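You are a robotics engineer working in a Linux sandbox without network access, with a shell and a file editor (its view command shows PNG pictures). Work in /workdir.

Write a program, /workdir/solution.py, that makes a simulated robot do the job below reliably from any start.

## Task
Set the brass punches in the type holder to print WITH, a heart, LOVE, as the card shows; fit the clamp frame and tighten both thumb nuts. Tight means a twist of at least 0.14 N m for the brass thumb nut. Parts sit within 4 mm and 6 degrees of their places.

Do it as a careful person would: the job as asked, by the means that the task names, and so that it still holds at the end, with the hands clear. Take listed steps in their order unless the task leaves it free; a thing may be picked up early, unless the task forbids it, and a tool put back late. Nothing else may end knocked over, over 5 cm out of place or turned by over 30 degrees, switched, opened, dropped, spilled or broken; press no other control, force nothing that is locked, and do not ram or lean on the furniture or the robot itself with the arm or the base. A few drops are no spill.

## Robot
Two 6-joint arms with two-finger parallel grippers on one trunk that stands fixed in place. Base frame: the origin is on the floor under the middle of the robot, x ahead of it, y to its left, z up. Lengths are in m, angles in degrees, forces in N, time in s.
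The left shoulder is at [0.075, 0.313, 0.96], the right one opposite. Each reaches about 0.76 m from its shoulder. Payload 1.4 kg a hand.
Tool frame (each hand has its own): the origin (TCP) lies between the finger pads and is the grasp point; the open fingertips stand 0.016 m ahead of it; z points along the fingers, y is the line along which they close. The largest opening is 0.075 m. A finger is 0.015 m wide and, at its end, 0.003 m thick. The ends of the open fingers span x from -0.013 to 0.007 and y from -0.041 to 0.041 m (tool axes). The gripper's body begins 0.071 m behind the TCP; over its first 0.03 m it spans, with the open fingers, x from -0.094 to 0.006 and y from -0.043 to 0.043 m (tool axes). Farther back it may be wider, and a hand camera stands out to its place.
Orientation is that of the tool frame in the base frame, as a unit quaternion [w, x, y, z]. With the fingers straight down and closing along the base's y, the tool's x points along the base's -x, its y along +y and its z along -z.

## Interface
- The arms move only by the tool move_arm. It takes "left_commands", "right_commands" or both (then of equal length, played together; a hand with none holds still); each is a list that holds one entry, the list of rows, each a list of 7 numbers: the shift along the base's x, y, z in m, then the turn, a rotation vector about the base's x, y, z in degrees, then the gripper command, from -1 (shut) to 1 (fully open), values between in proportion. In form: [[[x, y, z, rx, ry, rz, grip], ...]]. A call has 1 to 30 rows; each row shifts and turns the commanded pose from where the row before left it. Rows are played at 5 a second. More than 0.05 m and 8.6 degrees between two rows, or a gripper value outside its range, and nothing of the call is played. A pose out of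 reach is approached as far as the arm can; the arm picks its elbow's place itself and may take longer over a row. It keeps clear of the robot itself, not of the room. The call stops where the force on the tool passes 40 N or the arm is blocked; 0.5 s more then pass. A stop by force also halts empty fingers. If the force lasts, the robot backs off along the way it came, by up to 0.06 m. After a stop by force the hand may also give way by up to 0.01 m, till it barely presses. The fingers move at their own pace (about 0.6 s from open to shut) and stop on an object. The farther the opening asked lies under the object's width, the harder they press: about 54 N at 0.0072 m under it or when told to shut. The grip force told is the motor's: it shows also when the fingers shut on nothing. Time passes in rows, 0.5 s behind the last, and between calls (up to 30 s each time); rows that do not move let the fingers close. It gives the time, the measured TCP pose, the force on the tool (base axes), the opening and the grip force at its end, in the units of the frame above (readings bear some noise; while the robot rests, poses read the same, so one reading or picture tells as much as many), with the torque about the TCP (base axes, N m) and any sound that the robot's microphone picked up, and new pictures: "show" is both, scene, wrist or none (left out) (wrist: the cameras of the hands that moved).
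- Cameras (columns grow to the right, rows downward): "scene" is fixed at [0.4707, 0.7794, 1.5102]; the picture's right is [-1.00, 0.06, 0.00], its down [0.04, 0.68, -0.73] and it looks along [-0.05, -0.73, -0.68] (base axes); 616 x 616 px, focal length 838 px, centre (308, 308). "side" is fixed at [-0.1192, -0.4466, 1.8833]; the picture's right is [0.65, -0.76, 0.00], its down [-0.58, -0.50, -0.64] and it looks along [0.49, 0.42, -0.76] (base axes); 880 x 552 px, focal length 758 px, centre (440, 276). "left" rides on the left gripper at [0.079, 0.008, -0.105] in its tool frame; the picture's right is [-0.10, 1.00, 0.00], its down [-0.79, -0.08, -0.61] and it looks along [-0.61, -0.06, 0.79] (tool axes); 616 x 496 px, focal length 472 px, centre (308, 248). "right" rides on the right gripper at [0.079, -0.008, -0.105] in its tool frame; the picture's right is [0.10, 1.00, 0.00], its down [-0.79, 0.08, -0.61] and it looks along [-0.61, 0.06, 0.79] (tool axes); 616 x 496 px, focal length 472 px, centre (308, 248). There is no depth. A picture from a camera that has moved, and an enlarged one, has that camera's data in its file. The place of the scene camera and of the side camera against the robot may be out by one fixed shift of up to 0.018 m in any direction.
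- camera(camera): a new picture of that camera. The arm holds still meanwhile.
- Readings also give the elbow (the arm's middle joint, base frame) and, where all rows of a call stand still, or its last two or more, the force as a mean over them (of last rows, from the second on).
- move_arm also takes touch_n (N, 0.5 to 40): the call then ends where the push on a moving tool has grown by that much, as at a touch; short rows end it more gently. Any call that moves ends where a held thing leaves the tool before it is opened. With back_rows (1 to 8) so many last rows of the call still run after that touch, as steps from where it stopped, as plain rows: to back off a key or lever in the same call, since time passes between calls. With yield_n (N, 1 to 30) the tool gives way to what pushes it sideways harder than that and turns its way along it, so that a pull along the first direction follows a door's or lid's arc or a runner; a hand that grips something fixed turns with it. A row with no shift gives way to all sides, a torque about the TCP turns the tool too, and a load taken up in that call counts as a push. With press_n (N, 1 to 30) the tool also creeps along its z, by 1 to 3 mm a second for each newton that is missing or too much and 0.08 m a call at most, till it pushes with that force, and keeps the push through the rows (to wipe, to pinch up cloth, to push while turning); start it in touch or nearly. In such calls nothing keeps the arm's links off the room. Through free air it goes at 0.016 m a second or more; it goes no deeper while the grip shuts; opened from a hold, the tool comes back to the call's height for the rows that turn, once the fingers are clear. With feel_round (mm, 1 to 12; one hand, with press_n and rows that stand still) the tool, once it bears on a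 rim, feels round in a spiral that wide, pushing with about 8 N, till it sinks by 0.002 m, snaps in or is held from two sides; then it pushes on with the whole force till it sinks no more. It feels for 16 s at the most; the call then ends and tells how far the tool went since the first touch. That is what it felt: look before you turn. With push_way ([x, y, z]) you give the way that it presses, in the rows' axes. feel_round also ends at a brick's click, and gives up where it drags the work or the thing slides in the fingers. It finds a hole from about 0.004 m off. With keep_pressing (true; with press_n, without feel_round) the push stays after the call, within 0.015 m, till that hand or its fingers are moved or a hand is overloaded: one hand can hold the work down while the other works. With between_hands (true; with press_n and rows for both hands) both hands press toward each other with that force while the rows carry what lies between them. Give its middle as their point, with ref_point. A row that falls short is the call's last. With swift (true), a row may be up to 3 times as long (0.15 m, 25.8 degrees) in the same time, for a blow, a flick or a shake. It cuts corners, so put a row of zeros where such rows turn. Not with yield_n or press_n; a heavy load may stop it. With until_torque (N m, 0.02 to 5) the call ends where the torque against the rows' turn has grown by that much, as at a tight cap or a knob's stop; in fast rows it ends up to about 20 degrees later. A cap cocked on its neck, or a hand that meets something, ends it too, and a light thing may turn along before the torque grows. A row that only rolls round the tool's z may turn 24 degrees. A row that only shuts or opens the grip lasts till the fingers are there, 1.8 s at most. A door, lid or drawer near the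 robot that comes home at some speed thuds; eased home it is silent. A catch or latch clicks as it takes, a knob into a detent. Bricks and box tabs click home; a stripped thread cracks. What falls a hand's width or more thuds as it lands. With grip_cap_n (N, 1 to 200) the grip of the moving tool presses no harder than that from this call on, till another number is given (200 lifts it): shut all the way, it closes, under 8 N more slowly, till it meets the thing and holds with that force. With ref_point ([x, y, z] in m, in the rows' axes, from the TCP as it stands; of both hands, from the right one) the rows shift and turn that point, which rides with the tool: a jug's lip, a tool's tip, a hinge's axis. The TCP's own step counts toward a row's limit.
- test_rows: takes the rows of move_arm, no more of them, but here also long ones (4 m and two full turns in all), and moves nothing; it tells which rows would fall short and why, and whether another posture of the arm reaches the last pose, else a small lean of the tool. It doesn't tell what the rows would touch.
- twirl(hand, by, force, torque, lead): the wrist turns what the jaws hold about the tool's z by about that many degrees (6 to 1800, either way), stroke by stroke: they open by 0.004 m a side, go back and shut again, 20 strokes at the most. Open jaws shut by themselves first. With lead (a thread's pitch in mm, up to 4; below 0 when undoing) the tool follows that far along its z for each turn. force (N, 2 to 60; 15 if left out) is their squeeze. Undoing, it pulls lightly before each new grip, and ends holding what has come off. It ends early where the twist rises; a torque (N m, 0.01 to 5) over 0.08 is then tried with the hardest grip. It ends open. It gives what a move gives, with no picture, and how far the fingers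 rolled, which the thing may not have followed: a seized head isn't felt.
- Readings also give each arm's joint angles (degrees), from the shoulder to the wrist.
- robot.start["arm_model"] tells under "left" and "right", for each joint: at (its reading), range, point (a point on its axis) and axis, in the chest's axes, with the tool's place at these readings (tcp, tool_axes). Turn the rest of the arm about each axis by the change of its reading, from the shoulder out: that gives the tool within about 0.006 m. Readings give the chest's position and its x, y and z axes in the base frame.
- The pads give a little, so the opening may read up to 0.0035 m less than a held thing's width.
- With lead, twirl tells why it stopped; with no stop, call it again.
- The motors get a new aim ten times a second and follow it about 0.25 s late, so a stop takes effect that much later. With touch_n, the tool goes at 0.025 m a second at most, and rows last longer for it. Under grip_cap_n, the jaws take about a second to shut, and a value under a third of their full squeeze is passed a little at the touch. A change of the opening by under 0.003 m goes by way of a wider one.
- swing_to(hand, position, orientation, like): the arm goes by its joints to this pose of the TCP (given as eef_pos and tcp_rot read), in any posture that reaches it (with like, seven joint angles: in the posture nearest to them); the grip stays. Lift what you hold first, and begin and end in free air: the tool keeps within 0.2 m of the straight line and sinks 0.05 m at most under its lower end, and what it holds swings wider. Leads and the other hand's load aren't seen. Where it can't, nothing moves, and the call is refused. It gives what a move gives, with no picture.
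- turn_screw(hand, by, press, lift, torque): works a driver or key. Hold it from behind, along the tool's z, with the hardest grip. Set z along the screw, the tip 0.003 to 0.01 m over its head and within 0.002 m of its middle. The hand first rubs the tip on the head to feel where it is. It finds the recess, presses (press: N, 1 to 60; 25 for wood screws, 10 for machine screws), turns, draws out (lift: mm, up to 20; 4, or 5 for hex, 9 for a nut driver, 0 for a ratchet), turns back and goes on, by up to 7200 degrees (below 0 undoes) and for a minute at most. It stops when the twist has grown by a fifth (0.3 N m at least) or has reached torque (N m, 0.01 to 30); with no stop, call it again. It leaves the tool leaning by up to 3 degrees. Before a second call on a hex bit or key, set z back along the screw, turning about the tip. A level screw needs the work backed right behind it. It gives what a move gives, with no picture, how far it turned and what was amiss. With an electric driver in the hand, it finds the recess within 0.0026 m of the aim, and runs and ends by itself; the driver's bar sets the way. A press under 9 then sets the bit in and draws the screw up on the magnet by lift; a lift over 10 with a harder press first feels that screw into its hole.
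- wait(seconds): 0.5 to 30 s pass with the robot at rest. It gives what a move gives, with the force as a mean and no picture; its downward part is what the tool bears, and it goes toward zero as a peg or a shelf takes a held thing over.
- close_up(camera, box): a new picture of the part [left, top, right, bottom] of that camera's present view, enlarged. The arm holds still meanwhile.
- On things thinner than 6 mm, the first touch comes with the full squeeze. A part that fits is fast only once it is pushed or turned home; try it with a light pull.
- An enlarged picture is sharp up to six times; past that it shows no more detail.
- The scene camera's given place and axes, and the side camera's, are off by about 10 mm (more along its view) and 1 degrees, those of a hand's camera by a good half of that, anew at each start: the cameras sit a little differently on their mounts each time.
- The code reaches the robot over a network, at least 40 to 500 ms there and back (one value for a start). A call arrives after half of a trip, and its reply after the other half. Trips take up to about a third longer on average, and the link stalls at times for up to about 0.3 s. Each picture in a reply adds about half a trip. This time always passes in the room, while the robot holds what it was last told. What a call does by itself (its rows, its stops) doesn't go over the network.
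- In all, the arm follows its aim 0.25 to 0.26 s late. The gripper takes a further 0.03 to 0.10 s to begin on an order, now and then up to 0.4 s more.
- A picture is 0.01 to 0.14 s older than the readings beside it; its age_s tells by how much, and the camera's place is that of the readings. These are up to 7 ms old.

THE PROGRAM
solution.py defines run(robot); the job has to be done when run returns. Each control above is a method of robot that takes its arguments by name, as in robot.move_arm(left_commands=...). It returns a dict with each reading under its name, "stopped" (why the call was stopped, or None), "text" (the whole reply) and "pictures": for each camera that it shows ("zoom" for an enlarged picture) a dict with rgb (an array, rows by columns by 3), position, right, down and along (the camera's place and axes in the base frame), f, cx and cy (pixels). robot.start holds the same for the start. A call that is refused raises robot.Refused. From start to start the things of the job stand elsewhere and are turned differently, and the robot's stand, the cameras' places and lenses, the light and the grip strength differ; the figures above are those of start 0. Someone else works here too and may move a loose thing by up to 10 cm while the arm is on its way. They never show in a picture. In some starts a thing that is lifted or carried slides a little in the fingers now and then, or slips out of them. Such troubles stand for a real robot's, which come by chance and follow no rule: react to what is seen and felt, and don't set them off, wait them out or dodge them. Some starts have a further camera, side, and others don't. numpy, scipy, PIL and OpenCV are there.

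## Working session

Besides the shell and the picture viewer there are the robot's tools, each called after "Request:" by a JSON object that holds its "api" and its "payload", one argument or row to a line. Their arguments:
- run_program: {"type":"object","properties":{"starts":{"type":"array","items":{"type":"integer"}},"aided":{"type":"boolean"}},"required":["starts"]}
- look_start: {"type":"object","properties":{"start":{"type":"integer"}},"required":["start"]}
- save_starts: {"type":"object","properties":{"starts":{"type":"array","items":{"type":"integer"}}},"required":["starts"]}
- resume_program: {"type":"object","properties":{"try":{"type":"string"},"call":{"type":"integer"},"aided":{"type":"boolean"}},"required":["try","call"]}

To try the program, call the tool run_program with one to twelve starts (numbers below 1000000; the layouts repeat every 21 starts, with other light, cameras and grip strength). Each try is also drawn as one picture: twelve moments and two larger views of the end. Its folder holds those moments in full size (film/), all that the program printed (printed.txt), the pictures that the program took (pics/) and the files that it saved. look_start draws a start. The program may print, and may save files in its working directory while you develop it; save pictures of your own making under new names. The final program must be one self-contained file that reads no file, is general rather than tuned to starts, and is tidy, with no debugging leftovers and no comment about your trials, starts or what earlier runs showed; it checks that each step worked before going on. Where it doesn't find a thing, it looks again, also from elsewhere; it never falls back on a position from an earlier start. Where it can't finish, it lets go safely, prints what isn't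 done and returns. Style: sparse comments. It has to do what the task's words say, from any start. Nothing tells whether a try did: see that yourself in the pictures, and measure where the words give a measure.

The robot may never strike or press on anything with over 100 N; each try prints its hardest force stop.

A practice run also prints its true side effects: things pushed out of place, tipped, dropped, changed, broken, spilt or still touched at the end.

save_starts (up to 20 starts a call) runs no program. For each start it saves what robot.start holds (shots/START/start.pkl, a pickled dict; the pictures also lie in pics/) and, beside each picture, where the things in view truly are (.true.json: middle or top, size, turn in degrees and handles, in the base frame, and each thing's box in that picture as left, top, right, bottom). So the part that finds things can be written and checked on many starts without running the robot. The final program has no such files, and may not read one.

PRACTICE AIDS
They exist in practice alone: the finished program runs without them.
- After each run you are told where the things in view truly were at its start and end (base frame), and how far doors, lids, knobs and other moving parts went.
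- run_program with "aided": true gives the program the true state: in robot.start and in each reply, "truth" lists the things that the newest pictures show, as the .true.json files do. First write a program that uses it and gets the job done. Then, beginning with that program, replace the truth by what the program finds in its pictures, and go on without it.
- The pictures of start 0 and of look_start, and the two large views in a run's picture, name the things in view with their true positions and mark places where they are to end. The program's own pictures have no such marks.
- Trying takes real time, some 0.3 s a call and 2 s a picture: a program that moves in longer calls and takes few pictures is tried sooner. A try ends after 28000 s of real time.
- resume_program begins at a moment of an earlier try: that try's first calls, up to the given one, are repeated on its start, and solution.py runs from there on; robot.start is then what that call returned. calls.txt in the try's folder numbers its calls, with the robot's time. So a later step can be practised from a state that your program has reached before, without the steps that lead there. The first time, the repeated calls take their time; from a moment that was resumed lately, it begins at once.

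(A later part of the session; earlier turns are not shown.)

```bash
cd /workdir && cat src/e_arm.py src/f_world.py
```

```text
# ---------------------------------------------------------------- arms

class Trouble(Exception):
    pass


class Slipped(Trouble):
    pass


class Arm:
    """Moves one hand between true poses."""

    def __init__(self, world, side):
        self.world, self.robot, self.map, self.side = world, world.robot, world.map, side
        self.held, self.in_hand, self.least, self.asked, self.read = None, None, 0.0, 0.075, None
        self.note(self.robot.start)
        self.given_mount = self.mount = inv(self.read) @ camera_of(self.robot.start["pictures"][side])
        outward = np.sign(SHOULDER[side][1])
        self.home = tool_at(SHOULDER[side] + [0.2, 0.1 * outward, 0.02], 25 * outward)

    def note(self, reply):
        w, x, y, z = reply[self.side + "_tcp_rot"]
        before, self.read = self.read, pose(reply[self.side + "_eef_pos"], Rotation.from_quat([x, y, z, w]).as_matrix())
        self.opening, self.force = reply[self.side + "_opening"], A(reply[self.side + "_force"])
        if before is not None:
            self.map.moved(self.side, abs(joints(self.side, self.read) - joints(self.side, before)).max())
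        return reply

    @property
    def pose(self):
        return self.map.tool(self.side, self.read)

    def play(self, rows, **options):
        rows = [[*map(float, row), float(np.clip(self.asked / 0.0375 - 1, -1, 1))] for row in rows]
        for first in range(0, len(rows), 30):
            reply = self.note(self.robot.move_arm(**{self.side + "_commands": [rows[first:first + 30]]}, **options))
            if self.held and self.opening < self.least:
                raise Slipped("the %s hand lost what it held" % self.side)
            if reply["stopped"]:
                break
        return reply

    def follow(self, poses, step=0.045, rest=1, **options):
        rows, last = [], self.read
        for T in poses:
            read = self.map.reading_for(self.side, T)
            d, last = between(last, read) * np.repeat([1, 180 / np.pi], 3), read
            count = int(max(norm(d[:3]) / step, norm(d[3:]) / 8.3)) + 1
            rows += [d / count] * count
        return self.play(rows + [np.zeros(6)] * rest, **options)

    def go(self, T, step=0.012, within=0.006):
        """A straight move, corrected till the hand is within a tolerance; tells whether nothing held it up."""
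        for _ in range(5):
            stopped = self.follow([T], step)["stopped"]
            miss = norm(place(T) - place(self.pose))
            if stopped or not within < miss < 0.006:
                break
        return not stopped and miss < 0.006

    def push(self, *shifts, step=0.003, **options):
        """Shifts the commanded pose, whatever the hand touches."""
        rows = []
        for d in shifts:
            count = int(norm(d) / step) + 1
            rows += [np.r_[d, 0, 0, 0] / count] * count
        return self.play(rows + [np.zeros(6)], **options)

    def grip(self, opening, **options):
        self.asked = opening
        return self.play([np.zeros(6)], **options)

    def route(self, goal):
        """Poses from here to the goal, no higher than is needed to clear what stands on the table."""
        start = self.pose
        q0, q1 = joints(self.side, start), joints(self.side, goal)
        way = norm(place(goal) - place(start))
        best = None
        for rise in (0, 0.02, 0.045, 0.08, 0.13, 0.19):
            t = np.linspace(0, 1, 3 + int(max(abs(q1 - q0).max() / 6.5, (way + 2.5 * rise) / 0.035)))[:, None]
            edge = min(0.45, rise / (way + 2.5 * rise + 1e-3) + 1e-3)
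            s = ramp(t, 0.7 * edge, 1 - 0.7 * edge)
            poses = A([chain(self.side, q)[2] for q in q0 + s * (q1 - q0)])
            poses[:, :3, 3] = place(start) + s * (place(goal) - place(start)) + rise * ramp(
                np.minimum(t, 1 - t), 0, edge) * Z
            for _ in range(25):
                beyond = reach(self.side, poses[1:-1]) < min(2, reach(self.side, goal), reach(self.side, start))
                poses[1:-1, :2, 3] += 0.006 * beyond[:, None] * unit(SHOULDER[self.side] - place(poses[1:-1]))[:, :2]
            room = self.world.room_for_hand(poses, max(self.opening, self.asked), self.held, self.in_hand)
            lack = (np.minimum(0.02, min(room[0], room[-1]) + 0.1 * np.minimum(t, 1 - t)[:, 0] - 0.002) - room).max()
            if best is None or lack < best[0]:
                best = lack, [*poses[1:-1], goal]
            if lack <= 0:
                break
        return best[1]

    def travel(self, goal):
        for _ in range(3):
            for other in self.world.arms.values():
                if other is not self and norm(place(other.pose) - place(other.home)) > 0.06:
                    other.follow(other.route(other.home))
            if not self.follow(self.route(goal))["stopped"]:
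                return
            self.go(shift(z=0.02) @ self.pose)
        raise Trouble("the %s arm is blocked" % self.side)


# ---------------------------------------------------------------- finding and keeping track of things

LARGE = {BOARD: (0, range(-45, 136, 4), 0.65, 0.8), FRAME: (0.012, range(-130, -49, 3), 0.62, 0.58),
         HOLDER: (0, range(-130, -49, 3), 0.52, 0.55), CARD: (0, range(-120, -59, 4), 0.55, 0.45)}
CELL, CORNER, CELLS = 0.005, A([0.2, -0.7]), (281, 131)


def small(thing):
    return thing.shape.radius < 0.03


class World:
    def __init__(self, robot):
        self.robot, self.map = robot, Map()
        self.arms = {side: Arm(self, side) for side in SHOULDER}
        self.white, self.dull, self.rest, self.surveys, self.fitted = {}, [], None, 0, {}
        self.to_edge = self.to_clutter = np.ones(CELLS, np.float32)

    @property
    def things(self):
        """What lies loose, the frame's rest, and the parts that ride on the holder."""
        holder = self.get(HOLDER)
        for part, seat in self.fitted.items() if holder else ():
            part.T = holder.T @ seat
        return self.map.things + [self.rest] * bool(self.rest) + list(self.fitted) * bool(holder)

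    def get(self, shape):
        return next((t for t in self.map.things if t.shape is shape and (t.named or not small(t))), None)

    def aim(self, lens):
        """Gives a lens the best present estimate of its pose."""
        lens.things, arm = self.things, self.arms.get(lens.name)
        if not arm:
            lens.camera = nudged(lens.given, self.map.of("scene"))
            return lens
        tool = self.map.tool(arm.side, lens.given @ inv(arm.given_mount))
        lens.camera = tool @ pose(R=rot(np.degrees(self.map.of(arm.side)[21:]))) @ arm.mount
        lens.hand = Thing(gripper(round(lens.opening / MM, 1)), tool)
        if arm.held:
            arm.held.T = tool @ arm.in_hand
            lens.things = self.things + [arm.held]
        return lens

    def view(self, camera, whole=None, around=None, half=0.05):
        if whole is None:
            picture = self.robot.camera(camera=camera)["pictures"][camera]
        else:
            reach_px = whole.size / whole.size[0] * np.clip(half * whole.scale(around), 52, 300)
            middle = np.clip(whole.project(around), reach_px, whole.size - reach_px)
            box = [int(c) for c in (*(middle - reach_px), *(middle + reach_px))]
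            picture = self.robot.close_up(camera=camera, box=box)["pictures"]["zoom"]
        view = View(picture, self.white.setdefault(camera, table_white(np.asarray(picture["rgb"]))))
        view.name, view.given = camera, view.camera
        if camera in self.arms:
            view.opening = self.arms[camera].opening
            view.mask -= view.outline([self.aim(view).hand], int(0.008 * view.f))
        return self.aim(view)

    def calibrate(self, arm):
        """Finds where the fingertips are for the hand's camera; the brightest of several pictures shows them best."""
        inward, brightest, fits = -np.sign(SHOULDER[arm.side][1]), 0, []
        for azimuth, lean in ((25, 0), (5, 5), (15, -10), (35, 15), (-10, 0), (20, 25)):
            arm.travel(self.lookout(arm, inward * azimuth, 0.33, lean))
            picture = self.robot.camera(camera=arm.side)["pictures"][arm.side]
            brightest = np.maximum(brightest, np.asarray(picture["rgb"]))
            self.white[arm.side] = table_white(brightest)
            view = View(dict(picture, rgb=brightest), self.white[arm.side])
            view.camera = arm.given_mount
            fits.append(find_fingers(view, round(arm.opening / MM, 1)))
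            if len(fits) > 1 and fits[-1].support > 0.93:
                break
        arm.mount = inv(best_of(fits).T) @ arm.given_mount

    def lookout(self, arm, azimuth, radius, lean, height=0.97):
        return tool_at(SHOULDER[arm.side] * [1, 1, 0] + rot(azimuth * Z) @ [radius, 0, height], azimuth, lean)

    def record(self, view, thing, fit):
        thing.named |= fit.letter > 0.85
        if thing.shape is NUT:
            fit.T = fit.T @ turn(Z, heading((inv(fit.T) @ thing.T)[:3, 0]))
        self.map.observe(view, thing, fit)
        board, holder = self.get(BOARD), self.get(HOLDER)
        floors = [TABLE]
        if small(thing) and holder and holder.distance(place(thing.T) * [1, 1, 0] + (TABLE + 0.004) * Z) < 0:
            floors = [TABLE + POCKET_FLOOR * MM] * (thing.shape is not NUT)
        elif small(thing) and (not board or board.distance(thing.middle * [1, 1, 0] + TABLE * Z) < 0.01):
            floors = []
        if not small(thing):
            self.map.settle(thing, thing.floor, np.inf)
        elif floors:
            self.map.settle(thing, floors[0])
        if thing.shape is FRAME and thing.floor == TABLE + 0.012:
            self.rest = Thing(REST, thing.T @ shift(z=-0.012))
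        self.aim(view)

    def track(self, view, thing):
        """Fits a known thing again near its place; tells whether it is there."""
        radius = np.clip(2.5 * self.map.doubt(view, thing) + 0.005, 0.008, 0.06)
        spin = 2 if not small(thing) else 8
        poses = [about(thing.middle, turn(Z, k * spin)) @ thing.T for k in (0, 1, -1, 2, -2)]
        freedom = np.repeat([0.05, 0.2], 3) if small(thing) else self.map.freedom(view, thing.T)
        fit = refit(view, thing.shape, poses, radius, thing, freedom)
        if small(thing):
            fit = polished(view, fit, thing)
            facing = thing.shape.faces(apply(inv(fit.T), view.eye)) and fit.letter
            good = believable(fit) and (not facing or fit.letter > 0.85)
        else:
            good = fit.support > LARGE[thing.shape][2] - 0.05 and fit.share > 0.2
        if good:
            self.record(view, thing, fit)
        return good

    def measure(self, view, thing, nudges):
        """The pose of a held or fitted part as the view shows it, or None."""
        fits = []
        for T in [thing.T] + nudges:
            fits.append(Fit(view, thing.shape, T, but=thing, freedom=np.repeat([0.004, 0.15], 3)))
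            if fits[-1].support > 0.75 and (fits[-1].letter > 0.9 or not thing.shape.glyph):
                break
        fit = best_of(fits)
        self.last_fit = fit
        return fit.T if fit.support > 0.55 or (fit.support > 0.35 and fit.letter > 0.85) else None

    def seek_large(self, view, shape):
        height, yaws, support, tint = LARGE[shape]
        mask = view.mask
        view.mask = mask * (1 - view.outline([t for t in self.things if t.shape in (FRAME, BOARD) and shape is HOLDER]))
        turned = lambda p: [flat(*p[:2], yaw, TABLE + height) for yaw in yaws]
        areas = [(A([0.55, 0]), 0.42)]
        if shape is CARD:
            middles = grid(np.arange(0.45, 0.76, 0.08), np.arange(-0.56, 0.6, 0.08), [TABLE + 0.05])
            found = [search(view, [(shape, T) for T in turned(p)[::2]], p, 0.045, 0.004)[0]
                     for p in middles[view.inside(middles, 30) & (view.scale(middles) > 1100)]]
            areas = [(place(T), 0.025) for _, _, T in sorted(found, key=lambda f: -f[0])[:2]]
        fits = [refit(view, shape, turned(p), radius, None, self.map.freedom(view, turned(p)[0])) for p, radius in areas]
        view.mask = mask
        fits = [fit for fit in fits if fit.support > support and fit.tint > tint and fit.share > 0.6]
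        if fits:
            self.record(view, Thing(shape, best_of(fits).T, TABLE + height), best_of(fits))

    def study(self, view, wanted):
        """Accounts for the punches and nuts in a close view; gives those that are seen."""
        visible = [t for t in self.map.things if small(t) and wanted(t.middle) and view.share(t) > 0.6]
        missing = [t for t in sorted(visible, key=lambda t: norm(t.middle - view.eye)) if not self.track(view, t)]
        seen, tried = [t for t in visible if t not in missing], []
        while True:
            view.things = [t for t in view.things if t not in missing]
            spots = [p for p in view.brass_spots(self.brassy(view.things)) if wanted(p) and
                     view.inside(p, 0.016 * view.scale(p)) and all(norm(p - q) > 0.006 for q in tried)]
            if not spots:
                break
            tried.append(spots[0])
            mask = view.mask
            view.mask = mask * (1 - view.outline(self.brassy(view.things)))
            fit = recognise(view, spots[0])
            view.mask = mask
            if not believable(fit) or abs(fit.middle[2] - TABLE - 0.02) > 0.06:
                self.dull.append(spots[0])
                continue
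            kin = [t for t in missing if (t.shape is NUT) == (fit.shape is NUT) and norm(t.middle - fit.middle) < 0.03]
            thing = (fit.letter > 0.85 and self.get(fit.shape)) or (kin[0] if kin else Thing(fit.shape, fit.T))
            missing = [t for t in missing if t is not thing]
            self.map.remove(thing)
            thing.shape, thing.named = fit.shape, False
            self.record(view, thing, fit)
            seen.append(thing)
        for thing in missing:
            if view.share(thing) > 0.85 and self.brass_on(view, thing) < 0.3:
                self.map.remove(thing)
        self.aim(view)
        return seen

    @staticmethod
    def brassy(things):
        return [t for t in things if small(t) or t.shape is CARD]

    @staticmethod
    def brass_on(view, thing):
        area = view.outline([thing]) * view.mask
        return (view.brass * area).sum() / (area.sum() + 1)

    def scan(self, camera, focus=None, radius=0.06):
        """Brings the map up to date with what a camera shows, round a focus or everywhere."""
        view = self.view(camera)
        wanted = lambda p: focus is None or norm((p - focus)[:2]) < radius
        view.seen = []
        for shape in LARGE:
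            thing = self.get(shape)
            if thing and (focus is None or thing.distance(focus) < radius) and view.share(thing) > 0.25:
                if self.track(view, thing):
                    view.seen.append(thing)
                elif view.share(thing) > 0.8 and focus is None and shape in (HOLDER, FRAME):
                    self.map.remove(thing)
            if not self.get(shape) and focus is None and all(part.shape is not shape for part in self.fitted):
                self.seek_large(view, shape)
        if focus is not None:
            close = [t for t in self.map.things if small(t) and wanted(t.middle) and view.share(t) > 0.6]
            view.seen += [t for t in close if view.scale(t.middle) > 2200 and self.track(view, t)]
        zoomed = []
        while len(zoomed) < 12:
            doubtful = [t.middle for t in self.map.things if small(t) and t not in view.seen and view.share(t) > 0.7
                        and (focus is not None or self.brass_on(view, t) < 0.25 or self.map.doubt(view, t) > 0.006)]
            strange = [p for p in view.brass_spots(self.brassy(view.things)) if view.inside(p, 0.014 * view.scale(p))
                       and sum(norm(p - q) < 0.02 for q in self.dull) < 2 + self.surveys]
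            places = [p for p in doubtful + strange if wanted(p) and view.scale(p) > 500 + 400 * (camera != "scene")
                      and all(norm(view.project(p) - q) > 0.025 * view.scale(p) for q in zoomed)]
            if not places:
                break
            zoomed.append(view.project(places[0]))
            view.seen += self.study(self.view(camera, view, places[0], 0.06), wanted)
            self.aim(view)
        return view

    def survey(self, done=lambda: False):
        """Looks the table over with every camera, each time from slightly other places."""
        rng, views = np.random.default_rng(self.surveys), []
        for arm in self.arms.values():
            arm.travel(arm.home)
        views.append(self.scan("scene"))
        for side, inward in (("left", -1), ("right", 1)):
            for azimuth, radius, lean in ((40, 0.36, 22), (12, 0.36, 25), (-12, 0.34, 25), (-5, 0.26, 0), (40, 0.27, 0)):
                if done():
                    return views
                jitter = rng.uniform(-1, 1, 3) * [14, 0.03, 6] * (self.surveys > 0)
                self.arms[side].travel(self.lookout(self.arms[side], *A([inward * azimuth, radius, lean]) + jitter))
                views.append(self.scan(side))
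        self.surveys += 1
        return views

    def chart_table(self, views):
        """Maps the bare table: its edges, and the things on it that are no part of the job."""
        cells = np.dstack([*np.meshgrid(*(CORNER[k] + CELL * np.arange(CELLS[1 - k]) for k in (0, 1))),
                           np.full(CELLS, TABLE)])
        votes, weights = np.zeros((2, *CELLS), np.float32)
        for view in map(self.aim, views):
            clear = view.mask * (1 - view.outline(self.things, int(0.006 * view.f / (view.eye[2] - TABLE))))
            weight = sample(clear, view.project(cells), cv2.BORDER_CONSTANT) * (view.scale(cells) / 1000) ** 2
            votes += weight * sample(view.plain, view.project(cells))
            weights += weight
        bare = cv2.morphologyEx(np.uint8(votes > 0.45 * weights), cv2.MORPH_OPEN, np.ones((3, 3)))
        for thing in self.things:
            bare |= thing.distance(cells * [1, 1, 0] + thing.middle[2] * Z) < 0.012
        _, labels, stats, _ = cv2.connectedComponentsWithStats(bare)
        table = np.zeros(CELLS, np.uint8)
        cv2.fillConvexPoly(table, cv2.convexHull(cv2.findNonZero(np.uint8(labels == 1 + stats[1:, 4].argmax()))), 1)
        self.to_edge = CELL * cv2.distanceTransform(np.pad(table, 1), cv2.DIST_L2, 5)[1:-1, 1:-1]
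        clutter = cv2.morphologyEx(np.uint8((bare == 0) & (weights > 0) & (self.to_edge > 0.015)), cv2.MORPH_OPEN,
                                   np.ones((2, 2)))
        self.to_clutter = CELL * (cv2.distanceTransform(1 - clutter, cv2.DIST_L2, 5) - 1)

    @staticmethod
    def lookup(chart, P):
        i, j = np.moveaxis(((P[..., :2] - CORNER) / CELL).round().astype(int), -1, 0)
        return chart[np.clip(j, 0, CELLS[0] - 1), np.clip(i, 0, CELLS[1] - 1)]

    def room(self, P, but=(), limit=0.03):
        """The distance from each point to the nearest thing, up to a limit."""
        room, low, high = np.full(P.shape[:-1], limit), P.reshape(-1, 3).min(0), P.reshape(-1, 3).max(0)
        for thing in self.things:
            middle, radius = thing.middle, thing.shape.radius + limit
            if thing not in but and norm(middle - np.clip(middle, low, high)) < radius:
                near = np.square(P - middle).sum(-1) < radius ** 2
                room[near] = np.minimum(room[near], thing.distance(P[near]) - 0.012 * (thing.shape is CARD))
        return room

    def room_for_hand(self, poses, opening, held=None, in_hand=None):
        skin = gripper(round(opening / MM)).skin
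        if held:
            skin = np.r_[skin, apply(in_hand, held.shape.dots[0][::4])]
        P = apply(A(poses), skin)
        return np.minimum(self.room(P), P[..., 2] - TABLE).min(-1)
```

```bash
cd /workdir && cat src/g_plan.py src/h_job.py
```

```text
# ---------------------------------------------------------------- grasps

HOVER = 0.04
GRASP = [("pick", float, (4, 4)), ("hold", float, (4, 4)), ("width", float), ("cost", float), ("kind", int)]
TIP = A([(6, 0, 16), (-4.5, 0, 16)]) * MM
PAD = A([p for p in grid(np.arange(-27, 6.1, 1.5), [0], np.arange(-8, 16.1, 1.5)) if p[0] > 0.95 * p[2] - 20]) * MM
OUTPOSTS = np.r_[grid([-4, 6], [-18, 18], [16]), grid([-31, -12], [-23, 23], [-12]), grid([-94, -43], [-43, 0, 43], [-61]),
                 grid([62, 96], [-24, 0, 24], [-87, -125])] * MM


def tips_at(x, y, z, yaw, lean=0.0):
    """The tool with its tips over a place (in mm), their lower corner at that height."""
    T = tool_at((0, 0, 0), yaw, lean)
    corners = apply(T, TIP)
    return pose(A([x, y, z]) * MM - [*corners.mean(0)[:2], corners[:, 2].min()]) @ T


def punch_grasps(shape):
    a, grasps = width_of(shape) / 2, []
    choices = grid(np.arange(-102, 103, 6), np.arange(-9, 10, 3) * MM, np.arange(8.5, 24, 3) * MM)
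    tools = tool_at(np.c_[choices[:, 1], 0 * choices[:, 1], choices[:, 2]], 0, choices[:, 0]) @ shift(-MM, 0, -0.011)
    x, _, z = np.moveaxis(apply(tools, PAD), -1, 0)
    for yaw, half, width in ((0, a, 0.018), (180, a, 0.018), (90, 0.009, 2 * a), (270, 0.009, 2 * a)):
        area = 2.25 * ((abs(x) < half) & (z > 0) & (z < 0.022)).sum(1)
        on_flange = ((abs(x) < half + 0.0015) & (z < 0.008)).any(1) & (yaw % 180 == 0)
        grasps += [(turn(Z, yaw) @ tools[k],) * 2 + (width, 0.4 * ramp(area[k], 150, 40) + 8 * abs(choices[k, 1]),
                                                     1000 * yaw + choices[k, 0])
                   for k in np.flatnonzero((area > 40) & ~on_flange)]
    return grasps


def holder_grasps():
    """Over its whole width, or by its nearer wall with the hand leaning outward."""
    grasps = []
    for kind, (yaw, lean) in enumerate(grid([0, 180], [-24, -12, 0, 12, 24, 36])):
        grasps.append((tips_at(0, 0, 3, yaw, lean),) * 2 + (0.048, 0, kind))
        for slant in range(0, 36, 5):
            at = shift(0, -0.0185, 0.0106 - 0.007 * np.sin(np.radians(slant)))
            grasps.append((at @ turn(X, slant) @ tips_at(0, 0, 0, yaw, lean), tips_at(0, -18.75, 9.5, yaw, lean),
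                           0.0105, 0.4 + abs(lean) / 40 + slant / 100, 100 + kind))
    return grasps


@functools.lru_cache(None)
def grasps_of(shape):
    if shape is HOLDER:
        grasps = holder_grasps()
    elif shape is FRAME:
        grasps = [(shift(y=0.022, z=-MM * (1 - min(slant, 1) * 1.5)) @ turn(X, slant) @ tips_at(x, -22, -1, yaw, lean),) * 2
                  + (0.044, abs(x) / 80 + slant / 20, k) for k, (x, yaw, lean, slant) in
                  enumerate(grid([-24, 0, 24], [0, 180], range(-24, 43, 6), [0, 5, 9]))]
    elif shape is NUT:
        grasps = [(tips_at(0, 0, 2.2, yaw, lean),) * 2 + (0.0218, 0, k)
                  for k, (yaw, lean) in enumerate(grid(range(0, 360, 20), range(-24, 43, 12)))]
    else:
        grasps = punch_grasps(shape)
    return np.rec.array(grasps, GRASP)


@functools.lru_cache(None)
def fitting_grasps(shape):
    """Upright grasps for the holder; a punch juts out past the fingers toward its neighbour."""
    if shape is NUT:
        return grasps_of(NUT)[grasps_of(NUT).hold[:, 2, 2] < -0.999]
    tool = tips_at(width_of(shape) / 2 / MM - 8.2, 0, 9.5, 180)
    flips = (0, 180) if shape in [PUNCHES[k] for k in "IHO"] else (0,)
    return np.rec.array([(turn(Z, flip) @ tool,) * 2 + (0.018, 0, -1 - flip) for flip in flips], GRASP)


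def slanted(thing, grasps, angles):
    """The same grasps, also taken askew: the thing turns as the fingers shut."""
    sets = [grasps.copy() for _ in angles]
    for each, angle in zip(sets, angles):
        each.pick = inv(thing.T) @ about(thing.middle, turn(Z, angle)) @ thing.T @ grasps.pick
        each.cost += abs(angle) / 25
    return np.concatenate(sets).view(np.recarray)


def grounded(shape, T, floor=TABLE):
    T = T.copy()
    T[..., 2, 3] += floor - apply(T, shape.corners)[..., 2].min(-1)
    return T


def clears_table(poses):
    corners = np.r_[TIP, A([(-94, 0, -61), (96, 0, -87), (96, 0, -125)]) * MM]
    return (apply(poses, corners)[..., 2] - A([1.5, 1.5, 6, 8, 8]) * MM).min(-1) > TABLE


def strain(side, poses):
    """The cost of holding the hand so: endless beyond reach or in the table."""
    margin = np.minimum(reach(side, poses), reach(side, poses @ shift(z=-HOVER)))
    cost = 0.3 * ramp(margin, 14, 0) + 0.15 * ((180 - tilt(poses)) / 45) ** 2
    return np.where((margin > 0.5) & clears_table(poses), cost, np.inf)


# ---------------------------------------------------------------- plans

Plan = collections.namedtuple("Plan", "cost arm grasp spread release")


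class Planner:
    def __init__(self, world):
        self.world, self.bench = world, None
        self.failures = collections.Counter()

    def crowding(self, thing, tool, width, spread, least=0.0012):
        """The cost of what stands near the hand as it comes to a pose and shuts."""
        way = A([tool @ shift(z=-back) for back in (0, 0.012, 0.025, HOVER)])
        P = np.r_[apply(way, gripper(round(spread / MM)).skin).reshape(-1, 3),
                  apply(tool, gripper(round(width / MM)).skin)]
        room = self.world.room(P, [thing], 0.008).min()
        return 0.6 * ramp(room, 0.007, 0) ** 2 if room > least and P[:, 2].min() > TABLE - 0.002 + least else np.inf

    def approach(self, thing, grasp, T):
        """The cost of a grasp among the neighbours, and the opening to come with."""
        body = thing.shape.solids[-1] if small(thing) else A([[0, 0, 0]])
        span = max(grasp.width, 2 * abs(apply(inv(grasp.pick), body)[:, 1]).max() * small(thing))
        return min((self.crowding(thing, T @ grasp.pick, grasp.width, span + gap) + cost, span + gap)
                   for gap, cost in ((0.012, 0), (0.007, 0.2)))

    def holds(self, arm, thing, grasps):
        """The best usable grasp of each kind, best first."""
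        costs, best, tries = grasps.cost + strain(arm.side, thing.T @ grasps.pick), {}, collections.Counter()
        for k in np.argsort(costs)[:np.isfinite(costs).sum()]:
            kind = grasps.kind[k]
            if tries[kind] < 10 and costs[k] < best.get(kind, [np.inf])[0] - 0.05:
                tries[kind] += 1
                cost, spread = self.approach(thing, grasps[k], thing.T)
                if costs[k] + cost < best.get(kind, [np.inf])[0]:
                    best[kind] = Plan(costs[k] + cost, arm, grasps[k], spread, None)
        plans = [p._replace(cost=p.cost + self.failures[thing, arm, p.grasp.kind]) for p in best.values()]
        return sorted(plans, key=lambda p: p.cost)

    def spots(self, thing):
        """Free places on the table and their costs."""
        world = self.world
        P = grid(np.arange(0.25, 0.68, 0.011), np.arange(-0.6, 0.5, 0.011), [TABLE + 0.003])
        room = np.min([world.room(P, [thing], 0.05), world.lookup(world.to_clutter, P) - 0.005,
                       world.lookup(world.to_edge, P) + 0.006, self.bench.distance(P) - 0.006], 0)
        cost = 0.5 * ramp(room, 0.045, 0.02) + 0.6 * norm(P - place(self.bench.T), axis=1)
        return P[room > 0.026], cost[room > 0.026]

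    def prospects(self, thing, poses):
        """About how many moves a thing will still need from each of some poses that are alike in tilt."""
        if tilt(poses[0]) > 45:
            grasps = grasps_of(thing.shape)
            upright = np.any([clears_table(self.rocked(thing, flat(0, 0), grasps, share) @ grasps.hold)
                              for share in (-1, 1)], 0)
            grasps = grasps[upright & clears_table(poses[0] @ grasps.hold)]
            holds = grasps.hold[np.unique(grasps.kind, return_index=True)[1]]
            return np.min([1.5 + self.awkward(thing, side, poses @ G) for side in SHOULDER for G in holds] +
                          [2.5 + 2 * poses[:, 0, 3]], 0)
        flips = (0,) if thing.named or thing.shape is NUT else (0, 180)
        beyond = np.maximum(norm((place(poses) - SHOULDER["right"])[:, :2], axis=1) - 0.45, 0)
        holds = fitting_grasps(thing.shape).hold[::1 + 3 * (thing.shape is NUT)]
        return np.mean([np.min([self.awkward(thing, "right", poses @ turn(Z, flip) @ G) for G in holds] +
                               [1.2 + 2 * beyond], 0) for flip in flips], 0)

    def awkward(self, thing, side, tools):
        """Strain, and a rough measure of crowding, for many poses of the hand."""
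        costs = strain(side, tools)
        usable = np.isfinite(costs)
        if usable.any():
            room = self.world.room(apply(tools[usable], OUTPOSTS), [thing], 0.01).min(-1)
            costs[usable] += np.where(room > 0.003, 0.3 * ramp(room, 0.01, 0.003), np.inf)
        return costs

    @staticmethod
    def rocked(thing, poses, grasps, share):
        """Poses tipped about the closing axis by a share of the angle from which the thing surely falls back."""
        axis = grasps.hold[..., :3, 1]
        half_base = np.where(abs(axis[..., 1]) > 0.5, width_of(thing.shape) / 2, 0.013)
        limit = 0.66 * np.degrees(np.arctan(half_base / 0.0103))
        return grounded(thing.shape, poses @ pose(R=rot(share * limit[..., None] * axis)))

    def shuttle(self, thing):
        """The best move of a small thing to a place from which it is easier to fit."""
        spots, costs = self.spots(thing)
        if not len(spots):
            return None
        keep = np.unique(np.r_[np.argsort(costs)[:45], np.argsort(costs)[::len(costs) // 45 + 1]])
        yaws = np.arange(0, 360, 15)
        upright = (pose(spots[keep])[:, None] @ turn(Z, yaws)).reshape(-1, 4, 4)
        faces, options = [upright], []
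        if tilt(thing.T) > 65:
            faces.append(upright @ pose(R=thing.T[:3, :3]) @ pose(-thing.shape.middle))
        holds = [plan for arm in self.world.arms.values() for plan in self.holds(
            arm, thing, slanted(thing, grasps_of(thing.shape), (0, -12, 12, -24, 24) if thing.shape.glyph else (0,)))]
        for landings in (grounded(thing.shape, face) for face in faces):
            values = self.prospects(thing, landings) + np.repeat(costs[keep], len(yaws))
            shares = (0, -0.5, 0.5, -0.75, 0.75, -1, 1) if tilt(landings[0]) < 45 < tilt(thing.T) else (0,)
            for plan, share in ((plan, share) for plan in holds for share in shares):
                if clears_table(self.rocked(thing, landings[0], plan.grasp, share) @ plan.grasp.hold):
                    poses = self.rocked(thing, landings, plan.grasp, share)
                    totals = plan.cost + values + strain(plan.arm.side, poses @ plan.grasp.hold) + 0.3 * share ** 2
                    options += [plan._replace(cost=totals[k], release=poses[k]) for k in np.argsort(totals)[:80:2]]
        return self.cheapest(thing, options)

    def cheapest(self, thing, options):
        best = None
        for plan in sorted(options, key=lambda p: p.cost)[:1500]:
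            if plan.cost >= (best.cost - 0.03 if best else np.inf):
                break
            width = plan.grasp.width
            cost = plan.cost + self.crowding(thing, plan.release @ plan.grasp.hold, width, width + 0.01)
            if cost < (best.cost if best else np.inf):
                best = plan._replace(cost=cost)
        return best

    def transfers(self, thing, goals):
        """For each goal of a large thing the cost of the best way to bring it there, and those ways."""
        holds = [plan for arm in self.world.arms.values() for plan in self.holds(arm, thing, grasps_of(thing.shape))]
        costs = [plan.cost + strain(plan.arm.side, goals @ plan.grasp.hold) for plan in holds]
        return holds, A(costs).reshape(len(holds), len(goals))

    def transfer(self, thing, goal):
        holds, costs = self.transfers(thing, goal[None])
        return self.cheapest(thing, [plan._replace(cost=cost, release=goal) for plan, (cost,) in zip(holds, costs)])

    def in_the_way(self, poses):
        """The small things off the board, and which of them a holder at each pose would crowd."""
        loose = [t for t in self.world.things if small(t) and t.T[2, 3] < TABLE + 0.02]
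        local = apply(inv(poses), A([t.middle for t in loose]).reshape(-1, 3))
        return loose, norm(np.maximum(abs(local[..., :2]) - [0.113, 0.024], 0), axis=-1) < 0.028

    def choose_bench(self):
        """Picks the place where the holder is worked on: in upright reach of the right hand."""
        world, holder, frame = self.world, self.world.get(HOLDER), self.world.get(FRAME)
        choices = grid(np.arange(0.26, 0.56, 0.006), np.arange(-0.56, 0.05, 0.012), range(-114, -65, 6))
        poses = np.r_[[holder.T], pose(np.c_[choices[:, :2], np.full(len(choices), TABLE)]) @ turn(Z, choices[:, 2])]
        cost = np.where(np.arange(len(poses)) == 0, -1.0, abs(heading(poses[:, :3, 0]) + 90) / 120) - poses[:, 1, 3]
        for x, yaw in ((-62, 180), (62, 180), *grid([-STUD, STUD], [90, 30, 150])):
            tools = poses @ tips_at(x, 0, 20, 0) @ turn(Z, -yaw)
            cost += strain("right", tools) / 3
        keep = np.isfinite(cost)
        poses, cost = poses[keep], cost[keep]
        rim_points = apply(poses, dotted(rim(113, 24, 3), 12)[0])
        movable = [t for t in world.things if small(t) or t is holder]
        room = np.minimum(world.room(rim_points, movable, 0.04), world.lookup(world.to_clutter, rim_points)).min(1)
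        edge = world.lookup(world.to_edge, rim_points * 0.8 + 0.2 * place(poses)[:, None]).min(1)
        sweep = apply(poses, np.concatenate([circle(x, 103, 98, 24) for x in (-STUD, STUD)]) * MM)
        cost += 1.5 * ramp(room, 0.025, 0.008) + ramp(edge, 0.03, 0.005) + 0.7 * self.in_the_way(poses)[1].sum(1)
        cost += np.where((room > 0.009) & (edge > 0.006) & (world.room(sweep).min(1) > 0), 0, np.inf)
        order = np.argsort(cost)[:min(600, np.isfinite(cost).sum())]
        poses, cost = poses[order], cost[order]
        moved = norm(place(poses) - place(holder.T), axis=1) > 1e-6
        cost += moved * np.minimum(self.transfers(holder, poses)[1].min(0, initial=5), 5)
        cost += np.minimum(self.transfers(frame, poses @ shift(z=0.02))[1].min(0, initial=5), 5)
        if not len(poses):
            raise Trouble("there is no room for the holder within reach")
        self.bench = Thing(HOLDER, poses[cost.argmin()])
        return cost.min()


# ---------------------------------------------------------------- the job

FRAME_SEAT, NUT_SEAT, TWIST = 14.8, 18.8, 0.2


class Job:
    def __init__(self, robot):
        self.robot, self.world = robot, World(robot)
        self.map, self.planner, self.right = self.world.map, Planner(self.world), self.world.arms["right"]
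        self.tight = []

    def fitted(self, test):
        return [part for part in self.world.fitted if test(part.shape)]

    def loose(self, shape):
        """The loose things that are, or may be, of a shape; the likeliest first."""
        world = self.world
        if world.get(shape) or shape.radius > 0.03:
            return [world.get(shape)] * bool(world.get(shape))
        return sorted((t for t in self.map.things if t.shape is shape or (shape.glyph and t.shape.glyph and not t.named)),
                      key=lambda t: abs(width_of(t.shape) - width_of(shape)))

    def find(self, shape):
        for _ in range(3):
            if not self.loose(shape):
                self.world.survey(lambda: self.loose(shape))
        if not self.loose(shape):
            raise Trouble("a part is nowhere to be seen")
        return self.loose(shape)[0]

    def look(self, arm, thing):
        """Measures a thing afresh with a hand's camera; gives the view, or None if it does not show there."""
        self.map.loosen(thing, [0.002, 0.002, 0.0003, 0, 0, 0.0005 / thing.shape.radius])
        view = self.world.scan(arm.side, thing.middle, 0.05)
        return view if thing in view.seen else None

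    def check_hold(self, arm, view):
        """Measures how the held thing sits in the fingers; tells whether it could."""
        tool, thing = self.world.aim(view).hand.T, arm.held
        slides = [shift(x, 0, z) @ about(0.011 * Z, turn(Y, a)) for x, z, a in grid([0, -0.003, 0.003], [0, 0.004], [0, -12, 12])]
        T = self.world.measure(view, thing, [tool @ slide @ arm.in_hand for slide in slides[1:]])
        if T is not None:
            arm.in_hand = inv(tool) @ T
        return T is not None

    # ------------------------------------------------------------ picking up and setting down

    def take(self, thing, plan):
        arm, grasp, back = plan.arm, plan.grasp, shift(z=-HOVER)
        failure = thing, arm, grasp.kind
        self.planner.failures[failure] += 0.02
        arm.asked = plan.spread
        arm.travel(thing.T @ grasp.pick @ back)
        if not self.look(arm, thing):
            self.planner.failures[failure] += 0.4
            arm.travel(shift(z=0.05) @ arm.pose)
            if thing not in self.map.things or not self.look(arm, thing):
                self.map.remove(thing)
                self.world.scan(arm.side)
            return False
        goal = thing.T @ grasp.pick
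        off = between(arm.pose, goal @ back)
        if norm(off[:3]) > 0.008 or norm(off[3:]) > 0.1 or np.isinf(
                self.planner.crowding(thing, goal, grasp.width, plan.spread, 0.0005)) or reach(arm.side, goal) < -3:
            return False
        if arm.go(goal @ shift(z=-0.028), within=0.0015) and arm.go(goal, within=0.0008):
            arm.grip(0)
            if max(0.003, grasp.width - 0.006) < arm.opening < grasp.width + 0.009:
                self.map.remove(thing)
                arm.held, arm.in_hand, arm.least = thing, inv(grasp.hold), max(0.002, arm.opening - 0.009)
                arm.push(0.028 * Z, step=0.007)
                return True
            arm.grip(plan.spread)
        self.planner.failures[failure] += 0.5
        arm.go(goal @ back)
        return False

    def let_go(self, arm, gap=0.01):
        thing, arm.held = arm.held, None
        thing.T = arm.pose @ arm.in_hand
        arm.grip(min(0.075, arm.opening + 0.002 + gap))
        arm.go(arm.pose @ shift(z=-HOVER), step=0.008)
        return thing

    def set_down(self, arm, plan):
        thing = arm.held
        arm.travel(shift(z=0.035) @ plan.release @ plan.grasp.hold)
        view = self.world.scan(arm.side, apply(plan.release, thing.shape.middle), 0.05)
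        self.check_hold(arm, view)
        tools = [plan.release @ inv(arm.in_hand), plan.release @ plan.grasp.hold]
        tools = [grounded(thing.shape, tool @ arm.in_hand, TABLE - 0.0003) @ inv(arm.in_hand) for tool in tools]
        tool = tools[int(np.isinf(strain(arm.side, shift(z=0.002) @ tools[0])))]
        arm.go(shift(z=0.01) @ tool, within=0.003)
        arm.go(tool, step=0.004)
        self.let_go(arm)
        T = thing.T
        if tilt(T) < 45:
            T = flat(*T[:2, 3], heading(T[:3, 0]))
        self.map.put(thing, T)
        self.look(arm, thing)

    def shuttle(self, thing):
        """Brings a small thing a step nearer to being fitted; if it is hemmed in, a neighbour goes first."""
        spares = [shape for name, shape in PUNCHES.items() if name not in ROW]
        others = [t for t in self.map.things if small(t) and t is not thing and t.moves < 6
                  and not (t.named and t.shape in spares) and norm(t.middle - thing.middle) < 0.16]
        for each in [thing] + sorted(others, key=lambda t: norm(t.middle - thing.middle) + 0.1 * t.moves):
            plan = each.moves < 9 and self.planner.shuttle(each)
            if plan:
                if self.take(each, plan):
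                    each.moves += 1
                    self.set_down(plan.arm, plan)
                return
        raise Trouble("a part cannot be taken where it lies")

    def fetch(self, thing):
        """Takes a small thing as it is needed for fitting, or works toward that; tells whether it is in the hand."""
        ready = tilt(thing.T) < 14 and (thing.named or thing.shape is NUT)
        plans = self.planner.holds(self.right, thing, fitting_grasps(thing.shape)) if ready else []
        if plans and plans[0].cost < 1:
            return self.take(thing, plans[0])
        self.shuttle(thing)
        return False

    # ------------------------------------------------------------ the steps

    def bring_holder(self, holder):
        planner = self.planner
        loose, (crowded,) = planner.in_the_way(planner.bench.T[None])
        if crowded.any():
            return self.shuttle(loose[crowded.argmax()])
        plan = planner.transfer(holder, planner.bench.T)
        if not plan:
            raise Trouble("the holder cannot be brought within reach")
        if self.take(holder, plan):
            self.set_down(plan.arm, plan)

    def set_punch(self, punch, holder):
        arm, world, width = self.right, self.world, width_of(punch.shape)
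        row = self.fitted(lambda shape: shape.glyph)
        flip = turn(Z, 0 if arm.in_hand[0, 0] > 0 else 180)

        def tool(x, z):
            end = world.fitted[row[-1]][0, 3] - width_of(row[-1].shape) / 2 if row else POCKET_END * MM
            self.gap = min(0.002, (end - width + POCKET_END * MM) / 2)
            return holder.T @ shift(end - self.gap - width / 2 + x, 0, POCKET_FLOOR * MM + z) @ flip @ inv(arm.in_hand)

        arm.travel(tool(-0.002, 0.034))
        view = self.look(arm, holder)
        self.check_hold(arm, view)
        arm.go(tool(-0.002, 0.028), within=0.0012)
        arm.go(tool(-0.0015, 0.009), within=0.002)
        view = self.look(arm, holder)
        self.check_hold(arm, view)
        arm.go(tool(0, 0.0075), within=0.0004)
        height = lambda: (place(arm.pose) - place(tool(0, 0)))[2]
        along, across = holder.T[:3, 0], holder.T[:3, 1]
        arm.push(-(height() + 0.002) * Z)
        for size in (0.0015, 0.003):
            if height() > 0.0025:
                arm.push(size * across, -2 * size * across, size * across, step=0.001)
        if height() > 0.0025:
            arm.play([np.zeros(6)] * 2, press_n=8, feel_round=3)
        arm.push(0.0015 * Z, (self.gap + 0.001) * along, step=0.0015)
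        self.let_go(arm, 0.008)
        world.fitted[punch] = inv(holder.T) @ punch.T
        view = self.look(arm, holder)
        T = world.measure(world.aim(view), punch, [])
        if T is not None:
            world.fitted[punch] = inv(holder.T) @ T

    def step(self):
        """Does the next thing that is needed; tells whether there was any."""
        holder, planner = self.find(HOLDER), self.planner
        row = self.fitted(lambda shape: shape.glyph)
        if not planner.bench:
            self.find(FRAME)
            planner.choose_bench()
        if norm(apply(holder.T, HOLDER.corners) - apply(planner.bench.T, HOLDER.corners), axis=1).max() > 0.015:
            self.bring_holder(holder)
        elif len(row) < len(ROW):
            punch = self.find(PUNCHES[ROW[len(row)]])
            if self.fetch(punch):
                self.set_punch(punch, holder)
        else:
            return False
        return True

    def begin(self):
        for arm in self.world.arms.values():
            self.world.calibrate(arm)
        self.world.chart_table(self.world.survey())

    def work(self):
        for _ in range(120):
            if not self.step():
                return
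```

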